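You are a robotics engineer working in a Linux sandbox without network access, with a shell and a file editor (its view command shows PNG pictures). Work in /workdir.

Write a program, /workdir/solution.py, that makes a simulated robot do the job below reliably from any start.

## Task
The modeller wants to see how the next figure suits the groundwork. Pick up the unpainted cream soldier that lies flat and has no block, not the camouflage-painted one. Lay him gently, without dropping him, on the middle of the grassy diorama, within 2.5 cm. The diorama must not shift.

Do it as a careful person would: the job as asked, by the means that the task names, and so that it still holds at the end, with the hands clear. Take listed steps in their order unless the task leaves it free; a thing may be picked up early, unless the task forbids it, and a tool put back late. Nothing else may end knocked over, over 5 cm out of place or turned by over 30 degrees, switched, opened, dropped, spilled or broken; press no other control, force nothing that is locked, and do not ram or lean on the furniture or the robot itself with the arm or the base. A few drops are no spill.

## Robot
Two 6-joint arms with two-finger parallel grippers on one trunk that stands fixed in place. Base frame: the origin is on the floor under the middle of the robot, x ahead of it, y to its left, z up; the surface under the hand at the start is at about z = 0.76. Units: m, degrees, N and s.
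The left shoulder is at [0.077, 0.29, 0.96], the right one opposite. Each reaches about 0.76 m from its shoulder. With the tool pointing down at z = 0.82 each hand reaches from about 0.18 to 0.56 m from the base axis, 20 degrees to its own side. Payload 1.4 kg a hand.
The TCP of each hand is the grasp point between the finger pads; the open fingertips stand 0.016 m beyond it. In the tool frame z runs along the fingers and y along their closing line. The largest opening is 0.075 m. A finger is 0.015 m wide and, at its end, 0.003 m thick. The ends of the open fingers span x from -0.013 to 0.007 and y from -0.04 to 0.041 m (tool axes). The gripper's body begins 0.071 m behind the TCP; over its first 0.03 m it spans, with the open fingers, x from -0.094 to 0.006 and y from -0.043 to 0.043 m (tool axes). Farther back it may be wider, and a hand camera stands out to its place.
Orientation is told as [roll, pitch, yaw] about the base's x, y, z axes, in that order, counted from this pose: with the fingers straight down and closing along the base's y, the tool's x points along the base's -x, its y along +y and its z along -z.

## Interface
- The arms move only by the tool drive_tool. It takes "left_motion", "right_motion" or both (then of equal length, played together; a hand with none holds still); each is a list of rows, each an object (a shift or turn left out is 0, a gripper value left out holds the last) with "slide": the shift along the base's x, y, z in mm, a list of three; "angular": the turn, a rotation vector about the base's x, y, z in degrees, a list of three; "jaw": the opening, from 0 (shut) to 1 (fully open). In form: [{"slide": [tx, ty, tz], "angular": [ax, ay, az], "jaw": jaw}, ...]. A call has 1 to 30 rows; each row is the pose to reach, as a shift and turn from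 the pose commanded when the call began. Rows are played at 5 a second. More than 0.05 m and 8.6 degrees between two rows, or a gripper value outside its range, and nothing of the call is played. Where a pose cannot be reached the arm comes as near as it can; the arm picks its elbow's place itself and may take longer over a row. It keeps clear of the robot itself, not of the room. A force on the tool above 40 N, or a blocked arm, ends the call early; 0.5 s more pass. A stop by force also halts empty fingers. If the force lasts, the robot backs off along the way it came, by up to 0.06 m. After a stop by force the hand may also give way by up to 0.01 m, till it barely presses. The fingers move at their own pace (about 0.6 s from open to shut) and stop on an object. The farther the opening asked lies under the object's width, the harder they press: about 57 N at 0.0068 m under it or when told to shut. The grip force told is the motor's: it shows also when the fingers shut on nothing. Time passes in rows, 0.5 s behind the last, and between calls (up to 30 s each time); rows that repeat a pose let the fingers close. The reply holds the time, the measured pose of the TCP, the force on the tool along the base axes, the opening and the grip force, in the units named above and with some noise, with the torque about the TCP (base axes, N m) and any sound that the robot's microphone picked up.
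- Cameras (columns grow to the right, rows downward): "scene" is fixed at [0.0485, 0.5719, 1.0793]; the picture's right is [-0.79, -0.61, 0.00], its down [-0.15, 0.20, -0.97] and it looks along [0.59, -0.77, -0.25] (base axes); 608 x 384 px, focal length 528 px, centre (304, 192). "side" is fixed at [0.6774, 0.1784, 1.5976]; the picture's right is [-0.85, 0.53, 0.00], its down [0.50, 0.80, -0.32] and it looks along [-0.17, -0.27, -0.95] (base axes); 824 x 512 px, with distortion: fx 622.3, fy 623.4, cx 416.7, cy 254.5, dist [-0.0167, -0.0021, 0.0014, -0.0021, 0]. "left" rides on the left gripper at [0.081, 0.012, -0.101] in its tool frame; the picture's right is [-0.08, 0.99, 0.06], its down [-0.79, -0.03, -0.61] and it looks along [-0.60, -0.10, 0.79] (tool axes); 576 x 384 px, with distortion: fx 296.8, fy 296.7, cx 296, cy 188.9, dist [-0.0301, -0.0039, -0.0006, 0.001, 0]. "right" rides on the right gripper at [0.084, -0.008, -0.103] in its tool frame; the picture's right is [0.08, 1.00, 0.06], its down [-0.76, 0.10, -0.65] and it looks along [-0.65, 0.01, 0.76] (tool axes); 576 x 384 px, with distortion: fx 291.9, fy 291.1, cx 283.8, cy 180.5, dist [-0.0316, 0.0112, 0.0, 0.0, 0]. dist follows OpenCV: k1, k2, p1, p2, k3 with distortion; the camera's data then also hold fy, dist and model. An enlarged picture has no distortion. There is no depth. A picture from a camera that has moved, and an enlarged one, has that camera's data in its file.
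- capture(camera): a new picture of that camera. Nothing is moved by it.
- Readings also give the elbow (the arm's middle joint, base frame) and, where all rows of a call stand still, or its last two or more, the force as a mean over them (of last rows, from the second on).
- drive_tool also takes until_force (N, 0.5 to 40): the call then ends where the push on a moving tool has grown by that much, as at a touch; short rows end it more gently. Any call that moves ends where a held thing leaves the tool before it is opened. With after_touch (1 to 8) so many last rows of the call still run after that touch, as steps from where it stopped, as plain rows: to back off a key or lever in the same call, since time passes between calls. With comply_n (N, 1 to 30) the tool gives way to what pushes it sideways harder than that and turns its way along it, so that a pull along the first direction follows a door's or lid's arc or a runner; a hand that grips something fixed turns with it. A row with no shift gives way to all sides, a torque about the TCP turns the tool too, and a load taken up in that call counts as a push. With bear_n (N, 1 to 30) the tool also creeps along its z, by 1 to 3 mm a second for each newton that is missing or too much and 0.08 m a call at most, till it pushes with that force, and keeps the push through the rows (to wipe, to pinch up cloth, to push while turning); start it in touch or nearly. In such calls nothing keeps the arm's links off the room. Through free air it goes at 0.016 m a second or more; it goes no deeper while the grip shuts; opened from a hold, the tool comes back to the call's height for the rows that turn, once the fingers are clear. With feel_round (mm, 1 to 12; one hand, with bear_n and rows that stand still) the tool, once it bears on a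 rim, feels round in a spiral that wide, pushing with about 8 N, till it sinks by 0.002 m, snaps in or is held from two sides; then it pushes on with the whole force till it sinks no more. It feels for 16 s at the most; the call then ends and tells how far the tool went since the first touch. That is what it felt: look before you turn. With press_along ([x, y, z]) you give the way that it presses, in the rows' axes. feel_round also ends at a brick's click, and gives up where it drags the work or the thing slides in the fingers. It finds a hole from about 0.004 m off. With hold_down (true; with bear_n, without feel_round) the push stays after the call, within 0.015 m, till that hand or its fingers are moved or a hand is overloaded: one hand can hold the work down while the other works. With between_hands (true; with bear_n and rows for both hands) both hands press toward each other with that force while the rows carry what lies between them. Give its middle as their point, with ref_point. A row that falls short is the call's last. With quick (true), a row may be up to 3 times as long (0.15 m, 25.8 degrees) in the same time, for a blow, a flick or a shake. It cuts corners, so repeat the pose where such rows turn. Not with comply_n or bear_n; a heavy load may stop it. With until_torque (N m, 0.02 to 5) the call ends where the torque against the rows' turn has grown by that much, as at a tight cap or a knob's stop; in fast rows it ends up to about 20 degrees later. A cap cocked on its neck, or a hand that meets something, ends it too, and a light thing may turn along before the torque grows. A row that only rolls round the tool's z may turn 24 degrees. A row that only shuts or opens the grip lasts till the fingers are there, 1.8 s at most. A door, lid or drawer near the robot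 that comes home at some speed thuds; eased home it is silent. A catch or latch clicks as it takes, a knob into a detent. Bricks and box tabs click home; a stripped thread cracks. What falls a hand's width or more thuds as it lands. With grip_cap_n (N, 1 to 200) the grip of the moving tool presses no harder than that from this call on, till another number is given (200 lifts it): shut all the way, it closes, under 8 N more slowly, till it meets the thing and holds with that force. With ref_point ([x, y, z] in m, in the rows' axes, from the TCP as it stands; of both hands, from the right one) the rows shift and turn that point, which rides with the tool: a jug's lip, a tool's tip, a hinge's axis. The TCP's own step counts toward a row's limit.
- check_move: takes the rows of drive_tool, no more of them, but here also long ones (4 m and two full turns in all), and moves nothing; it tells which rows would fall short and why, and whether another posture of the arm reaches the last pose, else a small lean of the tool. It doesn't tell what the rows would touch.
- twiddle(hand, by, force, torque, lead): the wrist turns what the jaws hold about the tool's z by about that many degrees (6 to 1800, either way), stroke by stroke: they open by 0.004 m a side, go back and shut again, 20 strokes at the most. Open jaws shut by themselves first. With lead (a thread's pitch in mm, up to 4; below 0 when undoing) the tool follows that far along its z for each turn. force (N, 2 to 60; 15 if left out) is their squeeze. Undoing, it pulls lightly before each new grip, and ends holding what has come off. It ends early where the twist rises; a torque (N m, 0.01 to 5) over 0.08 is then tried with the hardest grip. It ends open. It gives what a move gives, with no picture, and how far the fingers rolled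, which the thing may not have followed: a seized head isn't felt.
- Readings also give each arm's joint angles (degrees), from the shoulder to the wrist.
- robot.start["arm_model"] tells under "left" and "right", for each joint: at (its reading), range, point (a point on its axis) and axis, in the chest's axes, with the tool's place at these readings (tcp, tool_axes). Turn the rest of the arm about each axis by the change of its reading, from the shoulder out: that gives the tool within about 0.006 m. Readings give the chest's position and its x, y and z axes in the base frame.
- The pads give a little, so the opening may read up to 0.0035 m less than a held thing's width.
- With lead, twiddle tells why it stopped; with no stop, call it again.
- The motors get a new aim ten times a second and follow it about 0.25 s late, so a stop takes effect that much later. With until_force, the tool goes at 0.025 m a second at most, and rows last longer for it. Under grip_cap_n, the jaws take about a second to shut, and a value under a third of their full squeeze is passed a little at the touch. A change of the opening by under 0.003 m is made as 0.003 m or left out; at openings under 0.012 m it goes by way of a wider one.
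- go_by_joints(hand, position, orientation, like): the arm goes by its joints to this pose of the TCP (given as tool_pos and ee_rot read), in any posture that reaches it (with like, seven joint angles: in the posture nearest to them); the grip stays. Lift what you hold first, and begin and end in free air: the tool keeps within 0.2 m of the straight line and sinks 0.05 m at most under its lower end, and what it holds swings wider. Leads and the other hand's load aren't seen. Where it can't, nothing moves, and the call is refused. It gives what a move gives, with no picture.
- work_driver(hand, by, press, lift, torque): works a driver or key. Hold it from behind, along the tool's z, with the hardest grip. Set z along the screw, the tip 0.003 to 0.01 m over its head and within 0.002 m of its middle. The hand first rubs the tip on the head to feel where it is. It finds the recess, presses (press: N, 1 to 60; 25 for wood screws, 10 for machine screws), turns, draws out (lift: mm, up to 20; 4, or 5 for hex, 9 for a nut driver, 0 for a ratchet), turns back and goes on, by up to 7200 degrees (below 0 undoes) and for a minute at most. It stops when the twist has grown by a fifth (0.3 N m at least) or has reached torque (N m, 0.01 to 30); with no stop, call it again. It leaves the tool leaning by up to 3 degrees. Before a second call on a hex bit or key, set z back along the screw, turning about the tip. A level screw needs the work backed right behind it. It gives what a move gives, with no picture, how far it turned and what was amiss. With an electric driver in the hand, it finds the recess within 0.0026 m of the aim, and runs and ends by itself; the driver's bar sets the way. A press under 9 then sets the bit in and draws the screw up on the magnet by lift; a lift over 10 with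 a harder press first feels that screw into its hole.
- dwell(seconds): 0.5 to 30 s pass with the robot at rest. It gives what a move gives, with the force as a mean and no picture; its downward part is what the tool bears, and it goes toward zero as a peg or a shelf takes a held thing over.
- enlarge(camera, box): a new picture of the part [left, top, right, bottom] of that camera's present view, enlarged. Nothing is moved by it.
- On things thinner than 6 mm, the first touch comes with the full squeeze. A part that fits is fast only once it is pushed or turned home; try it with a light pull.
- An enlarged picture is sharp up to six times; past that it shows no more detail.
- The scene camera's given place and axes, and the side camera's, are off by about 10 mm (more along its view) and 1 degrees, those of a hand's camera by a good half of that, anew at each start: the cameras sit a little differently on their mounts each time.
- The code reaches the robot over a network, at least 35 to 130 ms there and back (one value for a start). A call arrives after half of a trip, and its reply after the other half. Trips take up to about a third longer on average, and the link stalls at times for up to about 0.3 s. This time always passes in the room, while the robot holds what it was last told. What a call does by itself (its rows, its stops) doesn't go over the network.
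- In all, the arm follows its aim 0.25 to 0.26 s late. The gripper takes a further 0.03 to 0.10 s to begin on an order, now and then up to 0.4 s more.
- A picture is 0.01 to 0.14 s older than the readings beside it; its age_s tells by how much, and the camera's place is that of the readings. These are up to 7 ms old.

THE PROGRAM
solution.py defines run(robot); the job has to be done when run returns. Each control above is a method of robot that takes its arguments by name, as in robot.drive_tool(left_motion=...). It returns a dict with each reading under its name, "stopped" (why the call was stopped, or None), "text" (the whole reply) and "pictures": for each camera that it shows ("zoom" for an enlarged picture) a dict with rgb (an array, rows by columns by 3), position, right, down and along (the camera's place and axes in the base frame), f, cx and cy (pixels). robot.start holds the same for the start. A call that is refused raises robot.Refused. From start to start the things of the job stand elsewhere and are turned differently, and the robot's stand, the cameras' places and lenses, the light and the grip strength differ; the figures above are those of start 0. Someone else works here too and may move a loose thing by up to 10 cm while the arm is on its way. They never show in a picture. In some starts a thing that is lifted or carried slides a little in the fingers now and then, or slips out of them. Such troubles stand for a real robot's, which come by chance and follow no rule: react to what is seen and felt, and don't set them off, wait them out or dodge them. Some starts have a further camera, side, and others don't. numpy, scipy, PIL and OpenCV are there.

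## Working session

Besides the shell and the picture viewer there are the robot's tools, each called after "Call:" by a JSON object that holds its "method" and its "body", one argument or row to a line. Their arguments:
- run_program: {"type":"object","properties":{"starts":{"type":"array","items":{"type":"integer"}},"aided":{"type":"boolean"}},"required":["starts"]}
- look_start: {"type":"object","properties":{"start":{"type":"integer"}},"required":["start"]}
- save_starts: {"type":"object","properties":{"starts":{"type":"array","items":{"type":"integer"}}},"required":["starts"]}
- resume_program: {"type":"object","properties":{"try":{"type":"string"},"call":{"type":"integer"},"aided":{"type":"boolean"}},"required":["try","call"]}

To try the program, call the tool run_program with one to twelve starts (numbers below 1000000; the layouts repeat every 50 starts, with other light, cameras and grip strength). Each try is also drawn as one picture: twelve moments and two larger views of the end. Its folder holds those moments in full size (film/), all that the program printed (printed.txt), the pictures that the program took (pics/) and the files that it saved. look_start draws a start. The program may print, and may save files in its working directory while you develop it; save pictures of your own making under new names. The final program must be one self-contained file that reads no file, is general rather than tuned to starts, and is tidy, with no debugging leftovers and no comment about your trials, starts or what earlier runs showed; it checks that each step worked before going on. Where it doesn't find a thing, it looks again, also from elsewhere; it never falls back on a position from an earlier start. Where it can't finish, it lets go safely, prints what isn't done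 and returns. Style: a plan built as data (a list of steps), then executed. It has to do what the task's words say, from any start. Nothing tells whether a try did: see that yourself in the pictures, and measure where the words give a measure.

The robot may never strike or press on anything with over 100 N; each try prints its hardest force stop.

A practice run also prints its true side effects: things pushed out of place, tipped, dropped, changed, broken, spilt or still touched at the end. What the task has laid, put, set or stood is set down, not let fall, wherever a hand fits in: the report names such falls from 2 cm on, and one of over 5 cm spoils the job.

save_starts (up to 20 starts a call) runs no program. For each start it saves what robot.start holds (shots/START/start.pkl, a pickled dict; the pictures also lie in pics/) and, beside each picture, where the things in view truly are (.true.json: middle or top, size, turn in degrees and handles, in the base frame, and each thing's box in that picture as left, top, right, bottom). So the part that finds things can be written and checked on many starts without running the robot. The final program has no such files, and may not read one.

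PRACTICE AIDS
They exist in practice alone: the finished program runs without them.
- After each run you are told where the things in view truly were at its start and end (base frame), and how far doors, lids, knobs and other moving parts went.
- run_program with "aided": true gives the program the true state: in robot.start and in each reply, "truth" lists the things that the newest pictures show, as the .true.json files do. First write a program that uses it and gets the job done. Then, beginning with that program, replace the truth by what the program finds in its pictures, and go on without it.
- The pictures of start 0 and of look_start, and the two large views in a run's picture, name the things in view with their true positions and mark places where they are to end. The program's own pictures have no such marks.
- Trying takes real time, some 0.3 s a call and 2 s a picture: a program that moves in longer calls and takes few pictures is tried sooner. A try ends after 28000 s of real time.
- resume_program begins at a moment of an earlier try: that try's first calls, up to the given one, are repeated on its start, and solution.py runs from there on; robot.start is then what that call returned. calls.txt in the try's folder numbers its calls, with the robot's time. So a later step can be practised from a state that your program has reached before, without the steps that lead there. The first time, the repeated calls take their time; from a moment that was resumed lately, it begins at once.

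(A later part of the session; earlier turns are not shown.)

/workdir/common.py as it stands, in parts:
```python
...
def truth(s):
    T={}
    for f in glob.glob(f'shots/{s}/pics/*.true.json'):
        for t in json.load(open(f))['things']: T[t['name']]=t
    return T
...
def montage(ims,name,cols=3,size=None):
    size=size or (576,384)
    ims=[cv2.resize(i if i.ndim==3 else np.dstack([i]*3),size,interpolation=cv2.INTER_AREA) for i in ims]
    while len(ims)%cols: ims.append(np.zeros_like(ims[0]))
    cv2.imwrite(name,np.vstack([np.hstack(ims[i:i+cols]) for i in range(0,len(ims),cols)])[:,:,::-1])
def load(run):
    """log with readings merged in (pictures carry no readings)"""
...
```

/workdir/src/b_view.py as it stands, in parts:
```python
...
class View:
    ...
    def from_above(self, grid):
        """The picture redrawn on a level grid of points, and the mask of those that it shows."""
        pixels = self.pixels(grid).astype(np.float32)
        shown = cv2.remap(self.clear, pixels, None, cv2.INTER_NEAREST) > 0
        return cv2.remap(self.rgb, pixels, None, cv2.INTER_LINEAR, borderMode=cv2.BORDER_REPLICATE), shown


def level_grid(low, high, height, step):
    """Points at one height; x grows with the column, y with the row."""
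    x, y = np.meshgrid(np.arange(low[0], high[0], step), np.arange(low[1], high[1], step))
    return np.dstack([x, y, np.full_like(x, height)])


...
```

View /workdir/v/a.png

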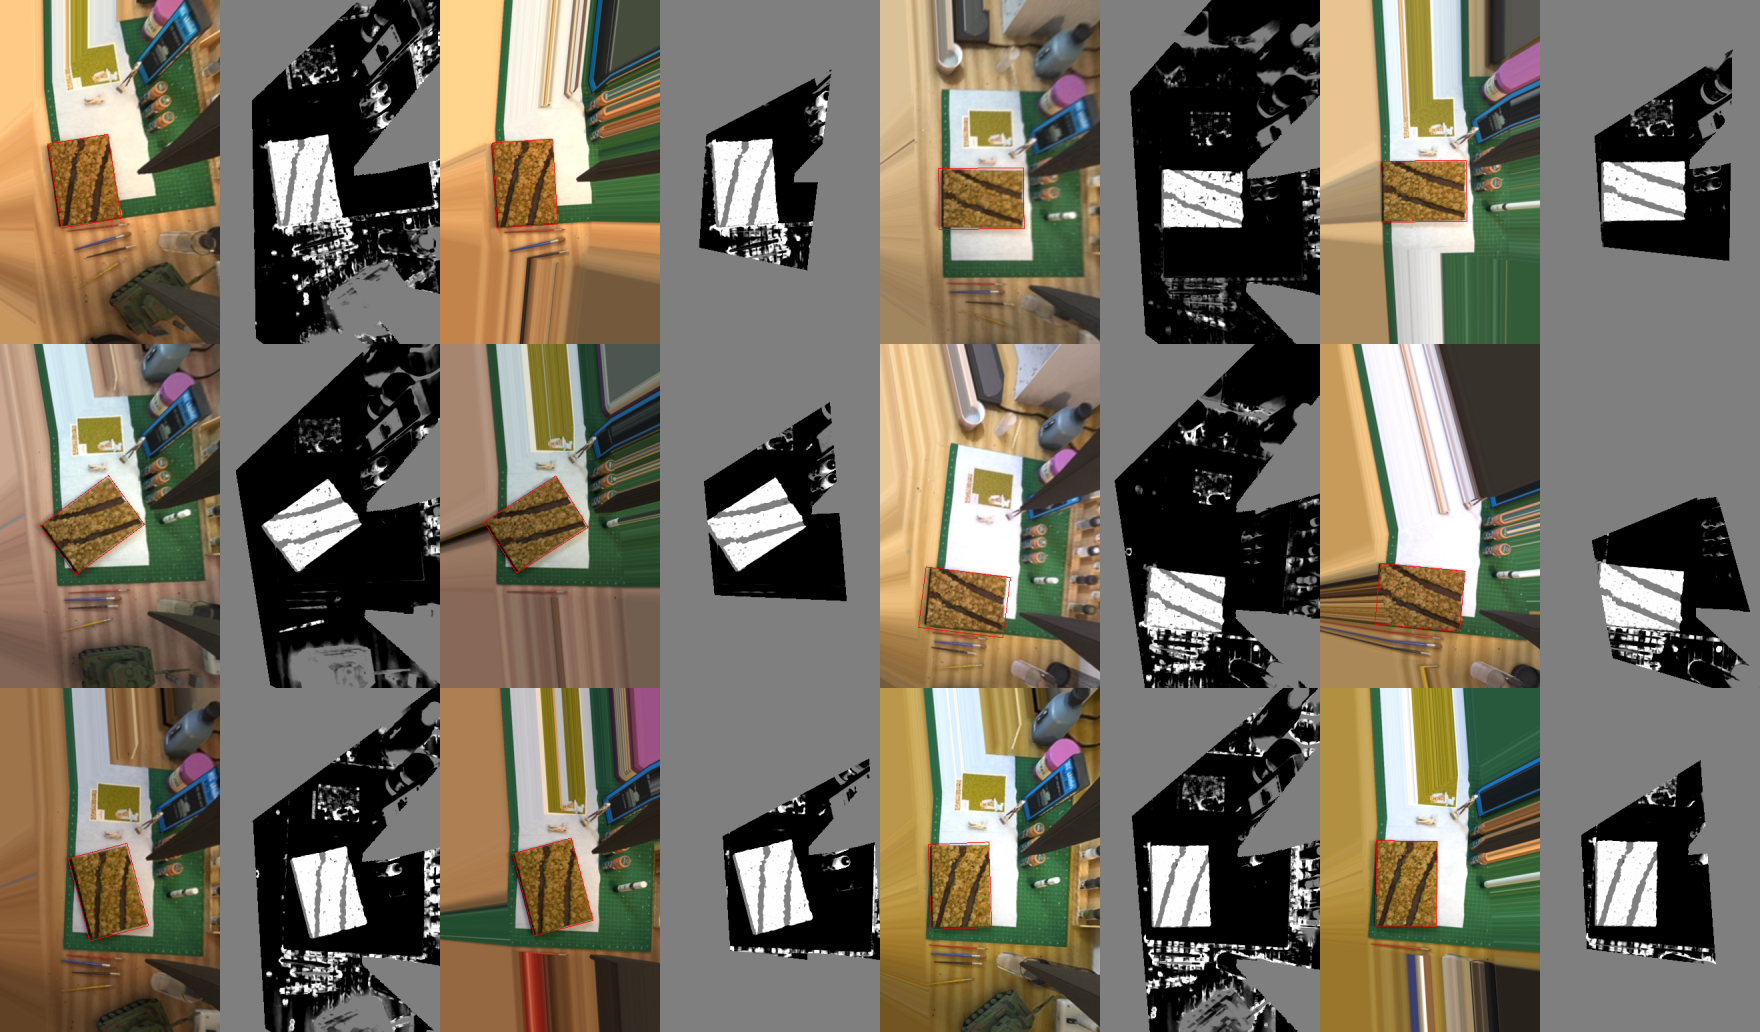

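```bash
cd /workdir && ls && ls src runs && cat src/a_head.py
```

```text
all.pkl
collect.py
common.py
dev.py
exp_base.py
kin.py
pics
runs
shots
solution.py
src
start0
t_ba.py
t_dio.py
tips.py
v
runs:
004_start1
005_start1
006_start1
006_start2
006_start6
007_start102
007_start104
007_start108
007_start114
007_start119
007_start128
007_start137
007_start145

src:
a_head.py
b_view.py
c_find.py
"""Lay the unpainted soldier on the middle of the grassy diorama.

The arms' readings are centimetres and degrees off, so every hand camera is
first matched to its own fingertips, and all pictures are tied together by what
they show of the bench. The plan is a list of steps; each step checks its result.
"""
from dataclasses import dataclass

import cv2
import numpy as np
from scipy import ndimage, optimize
from scipy.spatial.transform import Rotation

HANDS = ("right", "left")
SIDE = {"left": 1.0, "right": -1.0}
OTHER = {"left": "right", "right": "left"}
UP = np.array([0.0, 0.0, 1.0])
POINTING_DOWN = np.diag([-1.0, 1.0, -1.0])
JOINTS = [0, 1, 3, 4, 5, 6]              # the third reading is no real joint
FULL_OPENING = 0.075
TIP = np.array([0.004, 0.0, 0.016])      # camera-side corner of the fingertips, tool axes

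BENCH_HEIGHT = 0.763                     # first guess, refined from the pictures
GRASS_HEIGHT = 0.013                     # the diorama's top over the bench
DIORAMA_SIZE = np.array([0.255, 0.182])


class StepFailed(Exception):
    """A step did not have the result that the next one needs."""


def turn(vector):
    return Rotation.from_rotvec(vector).as_matrix()


def turn_between(target, source):
    return Rotation.from_matrix(target @ source.T).as_rotvec()


def tool_axes(yaw, lean):
    """Tool axes with a level closing line and the fingers leaning out towards yaw."""
    return Rotation.from_euler("ZY", [yaw, -lean], degrees=True).as_matrix() @ POINTING_DOWN


def heading(vector):
    return np.degrees(np.arctan2(vector[1], vector[0]))


def towards(yaw):
    return np.array([np.cos(np.radians(yaw)), np.sin(np.radians(yaw)), 0.0])


def read_pose(reading, hand):
    """The fingertips' place and the tool's axes as the motors tell them."""
    axes = Rotation.from_euler("xyz", reading[hand + "_ee_rot"], degrees=True).as_matrix() @ POINTING_DOWN
    return np.array(reading[hand + "_tool_pos"]) + axes @ TIP, axes


def read_joints(reading, hand):
    return np.array(reading[hand + "_joint angles"])[JOINTS]


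class Arm:
    """Kinematics of one arm, up to its fingertips."""

    ERRORS = 18

    def __init__(self, start, hand):
        model = start["arm_model"][hand]
        chest, chest_axes = np.array(start["chest position"]), np.array(start["chest axes"])
        self.at = np.array(model["at"])[JOINTS]
        self.limits = np.array(model["range"])[JOINTS]
        self.points = chest + np.array(model["point"])[JOINTS] @ chest_axes
        self.hinges = np.array(model["axis"])[JOINTS] @ chest_axes
        self.axes = (np.array(model["tool_axes"]) @ chest_axes).T
        self.tip = chest + np.array(model["tcp"]) @ chest_axes + self.axes @ TIP

    def forward(self, joints):
        """Fingertips, tool axes, and how both move with each joint (turn over shift)."""
        axes, shift, hinges, points = np.eye(3), np.zeros(3), [], []
        turns = turn(self.hinges * np.radians(joints - self.at)[:, None])
        for hinge, point, step in zip(self.hinges, self.points, turns):
            hinges.append(axes @ hinge)
            points.append(axes @ point + shift)
            axes = axes @ step
            shift = points[-1] - axes @ point
        tip = axes @ self.tip + shift
        return tip, axes @ self.axes, np.hstack([hinges, np.cross(hinges, tip - np.array(points))]).T

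    def error_modes(self, joints):
        """How the tool moves by one standard deviation of each joint's offset, its sag, and the mount."""
        _, axes, jacobian = self.forward(joints)
        lever = (jacobian[3:].T + np.cross(jacobian[:3].T, -0.13 * axes[:, 2]))[:, 2]
        mount = np.kron(np.diag([np.radians(0.7), 0.002]), axes)
        return np.hstack([jacobian * np.radians(1.5), jacobian * lever * np.radians([0, 3, 5, 15, 15, 0]), mount])

    def play_modes(self, joints):
        """The same for what changes from one move to the next: mostly the joints' play."""
        play = self.forward(joints)[2] * np.radians([0.6, 0.25, 0.25, 0.4, 0.4, 0.4])
        return np.linalg.cholesky(play @ play.T + np.diag([0.003 ** 2] * 3 + [0.001 ** 2] * 3))
```

```bash
cd /workdir && cat src/b_view.py
```

```text
def camera_axes(picture):
    return np.column_stack([picture["right"], picture["down"], picture["along"]])


def camera_matrix(picture):
    return np.array([[picture["f"], 0, picture["cx"]], [0, picture["f"], picture["cy"]], [0, 0, 1.0]])


def camera_offset(hand, shut, opened):
    """How far the hand camera sits from its told place (tool axes), from where the fingertips show."""
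    picture = opened["pictures"]["zoom"]
    before, after = (np.log(cv2.GaussianBlur(r["pictures"]["zoom"]["rgb"].astype(np.float32), (0, 0), 1) + 12)
                     for r in (shut, opened))
    change = after - before
    change -= np.median(change[:len(change) // 5], axis=(0, 1))
    changed = ndimage.binary_opening(np.linalg.norm(change, axis=2) > 0.35, np.ones((3, 3)))
    labels, _ = ndimage.label(changed)
    rows, columns = np.nonzero(changed & (np.bincount(labels.ravel()) > 1200)[labels])
    tip, axes = read_pose(opened, hand)
    camera = axes.T @ (picture["position"] - tip)
    to_tool = axes.T @ camera_axes(picture) @ np.linalg.inv(camera_matrix(picture))
    rays = np.column_stack([columns, rows, np.ones(len(rows))]) @ to_tool.T
    rays *= np.hypot(camera[0], camera[2]) / np.hypot(rays[:, 0], rays[:, 2])[:, None]
    outward = rays @ np.cross([0, 1, 0], -camera / np.linalg.norm(camera))
    half = opened[hand + "_opening"] / 2 + 0.001
    ends = []
    for side in (-1, 0, 1):
        finger = np.abs(rays[:, 1] + camera[1] - side * half) < half / 2
        if not finger.any():
            return None
        ends.append(rays[finger & (outward > outward[finger].max() - 0.0008)].mean(axis=0))
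    first, middle, last = ends
    offset = -(first + last) * half / (last[1] - first[1]) - camera
    crooked = max(np.linalg.norm(middle - (first + last) / 2), np.linalg.norm((last - first)[[0, 2]]) / 2)
    return offset if crooked < 0.002 and np.linalg.norm(offset) < 0.03 else None


class View:
    """One picture from a hand camera. Its twist is the turn and shift from the read pose to the true one."""

    def __init__(self, reading, hand, offset):
        picture = reading["pictures"]["zoom"]
        self.hand, self.rgb, self.matrix = hand, picture["rgb"], camera_matrix(picture)
        self.joints = read_joints(reading, hand)
        self.tip, self.tool = read_pose(reading, hand)
        self.boom = picture["position"] + self.tool @ offset - self.tip
        self.read_axes = camera_axes(picture)
        self.set_twist(np.zeros(6))
        self.clear = self.past_fingers(reading[hand + "_opening"])

    def set_twist(self, twist):
        self.twist = twist
        self.axes = turn(twist[:3]) @ self.read_axes
        self.position = self.tip + twist[3:] + turn(twist[:3]) @ self.boom

    def pixels(self, points):
        seen = (points - self.position) @ self.axes @ self.matrix.T
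        return seen[..., :2] / np.maximum(seen[..., 2:], 1e-3)

    def points(self, pixels, height):
        """Where the pixels' rays come down to that height."""
        rays = np.column_stack([pixels, np.ones(len(pixels))]) @ (self.axes @ np.linalg.inv(self.matrix)).T
        return self.position + rays * ((height - self.position[2]) / rays[:, 2])[:, None]

    def past_fingers(self, opening):
        """Mask of the pixels that the hand's own fingers leave free."""
        finger = np.array([[0.001, -0.001, 0.001], [0.001, 0.005, 0.001], [-0.014, -0.001, 0.001],
                           [0.003, -0.001, -0.07], [0.003, 0.034, -0.07], [-0.09, -0.001, -0.07]])
        clear = np.ones(self.rgb.shape[:2], np.uint8)
        for side in (-1, 1):
            corners = self.tip + ((finger + [0, opening / 2, 0]) * [1, side, 1]) @ self.tool.T
            cv2.fillConvexPoly(clear, cv2.convexHull(np.int32(self.pixels(corners))), 0)
        return clear

    def from_above(self, grid):
        """The picture redrawn on a level grid of points, and the mask of those that it shows."""
        pixels = self.pixels(grid).astype(np.float32)
        shown = cv2.remap(self.clear, pixels, None, cv2.INTER_NEAREST) > 0
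        return cv2.remap(self.rgb, pixels, None, cv2.INTER_LINEAR, borderMode=cv2.BORDER_REPLICATE), shown


def level_grid(low, high, height, step):
    """Points at one height; x grows with the column, y with the row."""
    x, y = np.meshgrid(np.arange(low[0], high[0], step), np.arange(low[1], high[1], step))
    return np.dstack([x, y, np.full_like(x, height)])


WORK_AREA = (np.array([0.26, -0.45]), np.array([0.84, 0.50]))


class Bench:
    """All views, tied together by the marks that they share; tells the bench's height and the arms' errors."""

    def __init__(self, arms):
        self.arms = arms
        self.views, self.ties = [], []
        self.unknowns = np.zeros(1 + 2 * Arm.ERRORS)
        self.diorama = None

    @property
    def height(self):
        return BENCH_HEIGHT + 0.01 * self.unknowns[0]

    @staticmethod
    def arm_part(hand):
        first = 1 + HANDS.index(hand) * Arm.ERRORS
        return slice(first, first + Arm.ERRORS)

    def arm_twist(self, hand, joints):
        return self.arms[hand].error_modes(joints) @ self.unknowns[self.arm_part(hand)]

    def add(self, view):
        """Take a view in and return how many marks tie it to the others."""
        view.set_twist(self.arm_twist(view.hand, view.joints))
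        self.unknowns = np.append(self.unknowns, np.zeros(6))
        view.modes = np.zeros((6, len(self.unknowns)))
        view.modes[:, self.arm_part(view.hand)] = self.arms[view.hand].error_modes(view.joints)
        view.modes[:, -6:] = self.arms[view.hand].play_modes(view.joints)
        view.marks, view.looks = self.find_marks(view)
        ties = [tie for tie in (self.tie(view, other) for other in self.views) if tie]
        self.views.append(view)
        self.ties += ties
        if ties:
            self.adjust()
        return sum(len(tie[1]) for tie in ties)

    def find_marks(self, view):
        grid = level_grid(*WORK_AREA, self.height, 0.0005)
        image, shown = view.from_above(grid)
        away = grid - view.position
        shown &= np.hypot(away[..., 0], away[..., 1]) < -3.0 * away[..., 2]
        grey = cv2.pyrDown(cv2.cvtColor(image, cv2.COLOR_RGB2GRAY))
        mask = ndimage.binary_erosion(shown[::2, ::2], iterations=4).astype(np.uint8)
        sift = cv2.SIFT_create(contrastThreshold=0.012, enable_precise_upscale=True)
        spots = {key.pt: key for key in sift.detect(grey, mask)}
        keys = sorted(spots.values(), key=lambda key: -key.response)[:2500]
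        for key in keys:
            key.angle = 0
        if len(keys) < 8:
            return np.zeros((0, 2)), np.zeros((0, 128), np.float32)
        keys, looks = sift.compute(grey, keys)
        places = grid[0, 0] + 0.001 * np.array([(*key.pt, 0) for key in keys])
        return view.pixels(places), np.sqrt(looks / (looks.sum(axis=1, keepdims=True) + 1e-6))

    def tie(self, view, other):
        """The marks that two views share, as (view, its pixels, other, its pixels), or None."""
        if min(len(view.marks), len(other.marks)) < 8:
            return None
        here, there = (v.points(v.marks, self.height)[:, :2].astype(np.float32) for v in (view, other))
        unlike = 1 - view.looks @ other.looks.T
        unlike[np.hypot(here[:, :1] - there[:, 0], here[:, 1:] - there[:, 1]) > 0.11] = 1
        best, mine = unlike.argmin(axis=1), np.arange(len(here))
        nearest, second = np.partition(unlike, 1, axis=1)[:, :2].T
        mine = mine[(nearest < 0.72 * second) & (nearest < 0.15) & (unlike.argmin(axis=0)[best] == mine)]
        if len(mine) < 10:
            return None
        _, agree = cv2.findHomography(here[mine] * 1000, there[best[mine]] * 1000, cv2.RANSAC, 6.0)
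        mine = mine[agree.ravel() > 0]
        return (view, view.marks[mine], other, other.marks[best[mine]]) if len(mine) >= 10 else None

    def ground(self, points):
        """Height of the surface under each point, and how uneven it is there."""
        on_grass = self.diorama.depth(points) > 0 if self.diorama else np.zeros(len(points), bool)
        return self.height + GRASS_HEIGHT * on_grass, np.where(on_grass, 0.003, 0.0015)

    def landing(self, view, pixels, heights):
        """Where rays land, their slopes, and how the landing and the view's scale move with the unknowns."""
        modes = np.pad(view.modes, ((0, 0), (0, len(self.unknowns) - view.modes.shape[1])))
        modes[5, 0] = -0.01
        points = view.points(pixels, heights)
        rays = points - view.position
        slopes = rays[:, :2] / rays[:, 2:]
        slide = np.concatenate([np.tile(np.eye(2), (len(points), 1, 1)), -slopes[:, :, None]], axis=2)
        by_twist = np.concatenate([np.cross((points - view.tip)[:, None], slide), slide], axis=2)
        growth = np.r_[np.cross(view.boom, UP), UP] @ modes / (view.position[2] - self.height)
        return points[:, :2], slopes, by_twist @ modes, growth

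    def adjust(self):
        """Robust least squares: shared marks have to land on the same spot."""
        for tolerance in (40, 15, 6, 3, 2, 1.5, 1.5, 1.5):
            normal, pull = np.eye(len(self.unknowns)), -self.unknowns
            for view, pixels, other, other_pixels in self.ties:
                heights, uneven = self.ground(other.points(other_pixels, self.height + GRASS_HEIGHT))
                here, there = self.landing(view, pixels, heights), self.landing(other, other_pixels, heights)
                miss, parallax, change = (a - b for a, b in zip(here[:3], there[:3]))
                change -= miss[:, :, None] * (here[3] + there[3]) / 2       # a shrunken scene is no better fit
                parallax *= uneven[:, None]
                spread = 0.0007 ** 2 * np.eye(2) + parallax[:, :, None] * parallax[:, None]
                whiten = np.linalg.inv(np.linalg.cholesky(spread))
                miss, change = whiten @ miss[:, :, None], whiten @ change
                weight = min(1, 30 / len(miss)) / (1 + (miss ** 2).sum(axis=1, keepdims=True) / tolerance ** 2) ** 2
                weighted = (weight * change).reshape(-1, len(pull)).T
                normal = normal + weighted @ change.reshape(-1, len(pull))
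                pull = pull - weighted @ miss.ravel()
            self.unknowns = self.unknowns + np.linalg.solve(normal, pull)
            for view in self.views:
                view.set_twist(view.modes @ self.unknowns[:view.modes.shape[1]])
```

```bash
cd /workdir && cat src/c_find.py && cat common.py && cat t_dio.py
```

```text
@dataclass
class Diorama:
    middle: np.ndarray
    yaw: float

    def depth(self, points):
        """How far inside the outline the points lie; below zero outside."""
        away = points - self.middle
        along, across = np.abs(away @ towards(self.yaw)), np.abs(away @ towards(self.yaw + 90))
        return np.minimum(DIORAMA_SIZE[0] / 2 - along, DIORAMA_SIZE[1] / 2 - across)


def ramp(values, low, high):
    return np.clip((values - low) / (high - low), 0, 1)


def grass_evidence(image):
    """From +1 for mottled ochre to -1 for anything else; dark ruts and the dark rim count as neither."""
    colour = np.log(cv2.GaussianBlur(image.astype(np.float32), (0, 0), 0.7) + 8)
    red, green, blue = cv2.split(colour)
    ochre = ramp(red - green, 0.02, 0.12) * ramp(green - blue, 0.25, 0.45)
    mottled = ramp(np.sqrt(np.abs(cv2.cornerMinEigenVal(red, 5))), 0.012, 0.028)
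    grass = ochre * mottled
    if not (grass > 0.5).any():
        return -np.ones_like(grass)
    lit = ramp(green - np.median(green[grass > 0.5]), -0.5, -0.2)
    return np.maximum(lit, ramp(green - red, 0.1, 0.3)) * (2 * grass - 1)


def find_diorama(view, height):
    """The grassy rectangle in a view, or None."""
    step = 0.002
    grid = level_grid(WORK_AREA[0] - 0.04, WORK_AREA[1] + 0.04, height + GRASS_HEIGHT - 0.002, step / 2)
    image, shown = view.from_above(grid)
    grid, shown = grid[::2, ::2], shown[::2, ::2]
    evidence = grass_evidence(cv2.pyrDown(image)) * shown

    def outline(diorama, points):
        depth = diorama.depth(points)
        return (2 * ramp(depth, -0.004, 0.004) - ramp(depth, -0.022, -0.018) - 0.6 * ramp(depth, 0.018, 0.022))

    patch = level_grid([-0.18, -0.18], [0.181, 0.181], 0, step)
    fits = []
    for yaw in range(0, 180, 6):
        match = cv2.filter2D(evidence, -1, outline(Diorama(np.zeros(3), yaw), patch), borderType=cv2.BORDER_CONSTANT)
        fits.append((match.max(), *(grid.reshape(-1, 3)[match.argmax(), :2] / step), yaw))

    def placed(values):
        return Diorama(np.r_[values[:2] * step, height + GRASS_HEIGHT], values[2])

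    guess = np.array(max(fits)[1:])
    diorama = placed(optimize.minimize(lambda values: -(outline(placed(values), grid) * evidence).sum(), guess,
                                       method="Nelder-Mead", options=simplex(guess, [2, 2, 2])).x)
    depth = diorama.depth(grid)
    inside, around = depth > 0, (depth < 0) & (depth > -0.02)
    if shown[inside].mean() < 0.5:
        return None
    diorama.stats = (shown[inside].mean(), evidence[inside & shown].mean(), evidence[around & shown].mean()); diorama.dbg = (cv2.pyrDown(image), evidence, depth) #DBG
    return diorama if evidence[inside & shown].mean() > 0.25 and evidence[around & shown].mean() < -0.2 else None


def simplex(guess, steps):
    return {"initial_simplex": np.vstack([guess, guess + np.diag(steps)]), "xatol": 0.1, "fatol": np.inf}


import json,glob,pickle,numpy as np
def truth(s):
    T={}
    for f in glob.glob(f'shots/{s}/pics/*.true.json'):
        for t in json.load(open(f))['things']: T[t['name']]=t
    return T
def start(s): return pickle.load(open(f'shots/{s}/start.pkl','rb'))
import cv2
def montage(ims,name,cols=3,size=None):
    size=size or (576,384)
    ims=[cv2.resize(i if i.ndim==3 else np.dstack([i]*3),size,interpolation=cv2.INTER_AREA) for i in ims]
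    while len(ims)%cols: ims.append(np.zeros_like(ims[0]))
    cv2.imwrite(name,np.vstack([np.hstack(ims[i:i+cols]) for i in range(0,len(ims),cols)])[:,:,::-1])
def load(run):
    """log with readings merged in (pictures carry no readings)"""
    from scipy.spatial.transform import Rotation as Rot
    L=pickle.load(open(f'runs/{run}/log.pkl','rb')); M=pickle.load(open(f'runs/{run}/moves.pkl','rb'))
    st=L[0][1]; R=lambda r,h: Rot.from_euler('xyz',r[h+'_ee_rot'],degrees=True).as_matrix()
    loc={h:R(st,h).T@(st['pictures'][h]['position']-st[h+'_tool_pos']) for h in('left','right')}
    out={'start':st}; i0=0
    for k,r in L[1:]:
        p=r['pictures']['zoom']['position']
        c=[(np.linalg.norm(m[3][h+'_tool_pos']+R(m[3],h)@loc[h]-p),i,h) for i,m in enumerate(M) for h in loc if i>=i0 and (not k.startswith('open') or m[3][h+'_opening']>.07)]
        if k=='touch': c=[x for x in c if M[x[1]][3][x[2]+'_opening']>.03]
        d,i,h=min([x for x in c if x[0]<min(c)[0]+.0004],key=lambda x:x[1]); i0=i
        out[k]={**M[i][3],**r,'hand':h}
    return out
from common import *; from dev import *; import time,sys
np.set_printoptions(suppress=True,linewidth=200,precision=1)
ims=[];ALL={}
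for s in (102,104,108,114,128,137,119,145):
    L=load(f'007_start{s}')
    T={t['name']:t for t in L['start']['truth']}
    off={h:camera_offset(h,L['shut_'+h],L['open_'+h]) for h in HANDS}
    B=Bench({h:Arm(L['start'],h) for h in HANDS}); z0=T['blue paper towel']['centre'][2]; V={}
    print(s,end=' ')
    for k in('survey_left','survey_right','fig_right','dio_left','hover0.09','hover0.035','touch','lifted','lifted_other','over','after','end_left','end_left_z'):
        h=L[k]['hand']; v=V[k]=View(L[k],h,off[h]); n=B.add(v); v.truth={t['name']:t for t in L[k]['truth']}
        if k in('survey_left','dio_left','lifted_other'):
            t=time.time(); d=find_diorama(v,B.height)
            if d is None: print(k,None); continue
            B.diorama=d; print('|',(d.middle-T['grassy diorama']['centre'])[:2]*1000,'%.1f'%((d.yaw-T['grassy diorama']['yaw']+90)%180-90),np.round(d.stats,2).tolist(),'dz %.1f'%((B.height-z0)*1000),end=' ')
            if k!='lifted_other':
                im,e,dep=d.dbg; im=im.copy(); im[abs(dep)<.001]=255,0,0
                ims.append(np.hstack([im,np.dstack([np.uint8(127+127*e)]*3)]))
        if k=='touch': print('touch %.1f'%((v.tip[2]+v.twist[5]-B.height)*1000),end=' ')
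    print('%.1fs'%(time.time()-t)); ALL[s]=(B,V)
pickle.dump(ALL,open('all.pkl','wb'))
montage(ims[4:16],'v/a.png',4,(440,344))
```

```bash
cd /workdir && cat collect.py && cat kin.py
```

```text
import numpy as np
from scipy.spatial.transform import Rotation as Rot
from scipy.optimize import least_squares
R0=np.diag([-1.,1,-1])
def toolR(yaw,lean): return Rot.from_euler('ZY',[yaw,-lean],degrees=True).as_matrix()@R0
class Arm:
    def __init__(s,st,hand):
        m=st['arm_model'][hand]; k=[0,1,3,4,5,6]
        s.at=np.array(m['at'])[k]; s.rng=np.array(m['range'])[k]; s.pt=np.array(m['point'])[k]+st['chest position']; s.ax=np.array(m['axis'])[k]
        s.tcp=np.array(m['tcp'])+st['chest position']; s.R=np.array(m['tool_axes']).T
    def fk(s,q):
        p=s.tcp.copy();R=s.R.copy()
        Rs=Rot.from_rotvec(s.ax*np.radians(q-s.at)[:,None]).as_matrix()
        for i in range(5,-1,-1):
            p=Rs[i]@(p-s.pt[i])+s.pt[i];R=Rs[i]@R
        return p,R
    def ik(s,p,R,margin=3,elbow=36):
        lo=s.rng[:,0]+margin;hi=s.rng[:,1]-margin;lo[2]=elbow
        def f(q):
            a,B=s.fk(q);return np.r_[a-p,0.3*Rot.from_matrix(B@R.T).as_rotvec()]
        r=least_squares(f,np.clip(s.at,lo+.1,hi-.1),bounds=(lo,hi))
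        return r.x,np.linalg.norm(r.fun)
import numpy as np, pickle, time
from scipy.spatial.transform import Rotation as Rot
R0=np.diag([-1.,1,-1])
def toolR(yaw,lean): return Rot.from_euler('ZY',[yaw,-lean],degrees=True).as_matrix()@R0
class B:
    def __init__(s,robot):
        s.moves=[]; s.r=robot; s.last=robot.start; s.log=[('start',robot.start)]
        s.cmd={h:s.pose(h) for h in('left','right')}
    def pose(s,h):
        return np.array(s.last[h+'_tool_pos']),Rot.from_euler('xyz',s.last[h+'_ee_rot'],degrees=True).as_matrix()@R0
    def move(s,h,p,R,jaw=None,step=.03,hold=1,**kw):
        p0,Ra=s.cmd[h]; d=np.array(p)-p0; w=Rot.from_matrix(R@Ra.T).as_rotvec(degrees=True)
        n=int(max(1,np.ceil(np.linalg.norm(d)/step),np.ceil(np.linalg.norm(w)/6)))
        rows=[dict(slide=list(d*1000*min(i,n)/n),angular=list(w*min(i,n)/n)) for i in range(1,n+1+hold)]
        if jaw is not None:
            for r in rows: r['jaw']=jaw
        s.last=s.r.drive_tool(**{h+'_motion':rows},**kw); s.cmd[h]=(np.array(p,float),R)
        if s.last['stopped'] or 'out of reach' in s.last['text']: s.cmd[h]=s.pose(h)
        L=s.last; s.moves.append((h,np.array(p,float),R,{k:v for k,v in L.items() if k not in('pictures','truth')}))
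        if L['stopped'] or 'out of reach' in L['text']: print(h,'t',L['time'],'cmd',np.round(p,4),'got',L[h+'_tool_pos'],L[h+'_ee_rot'],'F',L[h+'_wrist_force'],'M',L[h+'_moment'],'open',L[h+'_opening'],L[h+'_finger_force'],L['stopped'],list(L['pictures']))
        return L
    def cap(s,c,tag=''):
        r=s.r.capture(camera=c); s.log.append((tag or c,r)); return r
    def zoom(s,c,box,tag=''):
        r=s.r.enlarge(camera=c,box=[int(b) for b in box]); s.log.append((tag or c+'_zoom',r)); return r
    def save(s): pickle.dump(s.log,open('log.pkl','wb')); pickle.dump(s.moves,open('moves.pkl','wb'))
def proj(c,p):
    d=np.array(p)-c['position']; return np.array([c['cx']+c['f']*(d@c['right'])/(d@c['along']),c['cy']+c['f']*(d@c['down'])/(d@c['along'])])
TIP=np.array([.003,0,.015])
import builtins
def print(*a):
    with open('out.txt','a') as f: builtins.print(*a,file=f)
def run(robot):
    b=B(robot)
    try: job(b,robot)
    finally: b.save()
def job(b,robot):
    T={}
    def upd(r):
        T.update({t['name']:t for t in r.get('truth',[])}); return r
    upd(robot.start)
    fig=lambda: np.array(T['unpainted figurine']['centre']); dio=lambda: np.array(T['grassy diorama']['centre'])
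    def zoomat(c,pic,p,half,tag):
        u=proj(pic,p); w=max(50,pic['f']*half/((p-pic['position'])@pic['along'])); H,W=pic['rgb'].shape[:2]; w=min(w,W/2); hh=w*H/W
        u=np.clip(u,[w,hh],[W-w,H-hh]); return upd(b.zoom(c,[u[0]-w,u[1]-hh,u[0]+w,u[1]+hh],tag))
    full=lambda c,tag: upd(b.zoom(c,[0,0,576,384],tag))['pictures']['zoom']
    A={h:Arm(robot.start,h) for h in('left','right')}
    S={'left':([.31,.20,1.09],toolR(0,16)),'right':([.35,-.13,1.05],toolR(0,15))}
    f0=fig();d0=dio()
    for h,y in(('left',.2),('right',-.2)):
        b.move(h,[.25,y,.93],toolR(0,-5),jaw=0,hold=3); box=[118,80,458,307]
        b.zoom(h,box,'shut_'+h); b.move(h,*b.cmd[h],jaw=1,hold=2); b.zoom(h,box,'open_'+h)
    for h in S: b.move(h,*S[h])
    pl=full('left','survey_left'); pr=full('right','survey_right')
    zoomat('right',pr,fig(),.12,'fig_right')
    zoomat('left',pl,dio(),.22,'dio_left')
    best=None
    for h in A:
        yaw=T['unpainted figurine']['yaw']+90; rad=np.degrees(np.arctan2(*(dio()-A[h].pt[0])[1::-1]))
        for l in range(20,56,2):
            if all(A[h].ik(p-toolR(y,l)@TIP,toolR(y,l))[1]<5e-4 for p,y in((fig()+[0,0,.035],yaw),(dio()+[0,0,.035],rad))): break
        if best is None or l<best[0]: best=(l,h,rad)
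    l,h,rad=best; short=max(0,l-42)*.003; l=min(l,42); print('plan',best)
    if h=='left': b.move('right',[.30,-.30,1.08],toolR(50,32))
    def tip(): p,R=b.pose(h); return p+R@TIP
    def goto(p,R,n=2,**kw):
        b.move(h,p-R@TIP,R,**kw)
        for i in range(n-1):
            e=p-tip(); e[2]=0
            b.move(h,b.cmd[h][0]+e,R)
    def touch(zmin):
        lags=[]
        while True:
            p,R=b.cmd[h]; L=b.move(h,p-[0,0,.003],R,hold=0); lags.append(b.pose(h)[0][2]-b.cmd[h][0][2])
            if len(lags)>4 and lags[-1]>np.median(lags[:-2][-6:])+.0055 or tip()[2]<zmin or L[h+'_wrist_force'][2]>15: break
        print('lags',np.round(np.array(lags)*1000,1),'tip',tip().round(4),L[h+'_wrist_force']); return np.median(lags[:-2])
    for dz in(.09,.035):
        R=toolR(T['unpainted figurine']['yaw']+90,l)
        goto(fig()+[-.002-.03*(dz>.06),0,dz],R,jaw=1 if dz>.06 else .7); p=full(h,f'hover{dz}')
    print('moved fig',fig()-f0,T['unpainted figurine']['yaw'],'dio',dio()-d0)
    lag=touch(fig()[2]-.02); z=b.pose(h)[0][2]; print('touch err',tip()[2]-T['unpainted figurine']['foot_top_z'][0])
    q=b.cmd[h][0].copy(); q[2]=z+lag*.8; b.move(h,q,R); print('unloaded',tip().round(4))
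    p=full(h,'touch')
    L=b.move(h,q,R,jaw=0,hold=6,grip_cap_n=15); print('grip',L[h+'_opening'],L[h+'_finger_force'])
    L=b.move(h,q+[0,0,.042],R,step=.01); print('lift',tip().round(4),L[h+'_opening'],L[h+'_finger_force'])
    p=full(h,'lifted'); full('left' if h=='right' else 'right','lifted_other'); print(fig())
    R=toolR(rad,l); goal=dio()-short*np.array([np.cos(np.radians(rad)),np.sin(np.radians(rad)),0]); goal[2]=tip()[2]
    goto(goal,R,step=.015); L=b.last; print('carried',tip().round(4),L[h+'_opening'],L[h+'_finger_force'])
    p=full(h,'over'); print(fig())
    o='left' if h=='right' else 'right'
    lag=touch(dio()[2]-.01); z=b.pose(h)[0][2]; print('touch err',tip()[2]-T['grassy diorama']['foot_top_z'][1])
    q=b.cmd[h][0].copy(); q[2]=z+lag*.5; b.move(h,q,R)
    b.move(h,q,R,jaw=.55,hold=4)
    b.move(h,q+[0,0,.06],R,step=.01); full(h,'after')
    b.move(h,*S[h])
    pl=full('left','end_left'); zoomat('left',pl,dio(),.2,'end_left_z')
    print('END',T['unpainted figurine'],'off',(fig()-dio()).round(3),'dio',(dio()-d0).round(3))
import numpy as np
from scipy.spatial.transform import Rotation as Rot
from scipy.optimize import least_squares
R0=np.diag([-1.,1,-1])
def toolR(yaw,lean): return Rot.from_euler('ZY',[yaw,-lean],degrees=True).as_matrix()@R0
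class Arm:
    def __init__(s,st,hand):
        m=st['arm_model'][hand]; k=[0,1,3,4,5,6]
        s.at=np.array(m['at'])[k]; s.rng=np.array(m['range'])[k]; s.pt=np.array(m['point'])[k]+st['chest position']; s.ax=np.array(m['axis'])[k]
        s.tcp=np.array(m['tcp'])+st['chest position']; s.R=np.array(m['tool_axes']).T
    def fk(s,q):
        p=s.tcp.copy();R=s.R.copy()
        Rs=Rot.from_rotvec(s.ax*np.radians(q-s.at)[:,None]).as_matrix()
        for i in range(5,-1,-1):
            p=Rs[i]@(p-s.pt[i])+s.pt[i];R=Rs[i]@R
        return p,R
    def ik(s,p,R,margin=3,elbow=36):
        lo=s.rng[:,0]+margin;hi=s.rng[:,1]-margin;lo[2]=elbow
        def f(q):
            a,B=s.fk(q);return np.r_[a-p,0.3*Rot.from_matrix(B@R.T).as_rotvec()]
        r=least_squares(f,np.clip(s.at,lo+.1,hi-.1),bounds=(lo,hi))
        return r.x,np.linalg.norm(r.fun)
```

```bash
cd /workdir && cat > t_show.py <<'E'
from common import *; from dev import *
ALL=pickle.load(open('all.pkl','rb'))
ims=[]
for s,(B,V) in ALL.items():
    for k in ('survey_right','fig_right','hover0.09','hover0.035','after','end_left_z'):
        v=V[k]; t=v.truth.get('unpainted figurine') or V['after'].truth['unpainted figurine']
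        c=np.array(t['centre']); h=B.height+(.013 if k in('after','end_left_z') else 0)+.005
        g=level_grid(c[:2]-.06,c[:2]+.06,h,.0005); im,sh=v.from_above(g); im[~sh]//=2
        ims.append(im)
montage(ims,'v/a.png',6,(240,240))
E
python t_show.py
```

```text
(no output)
```

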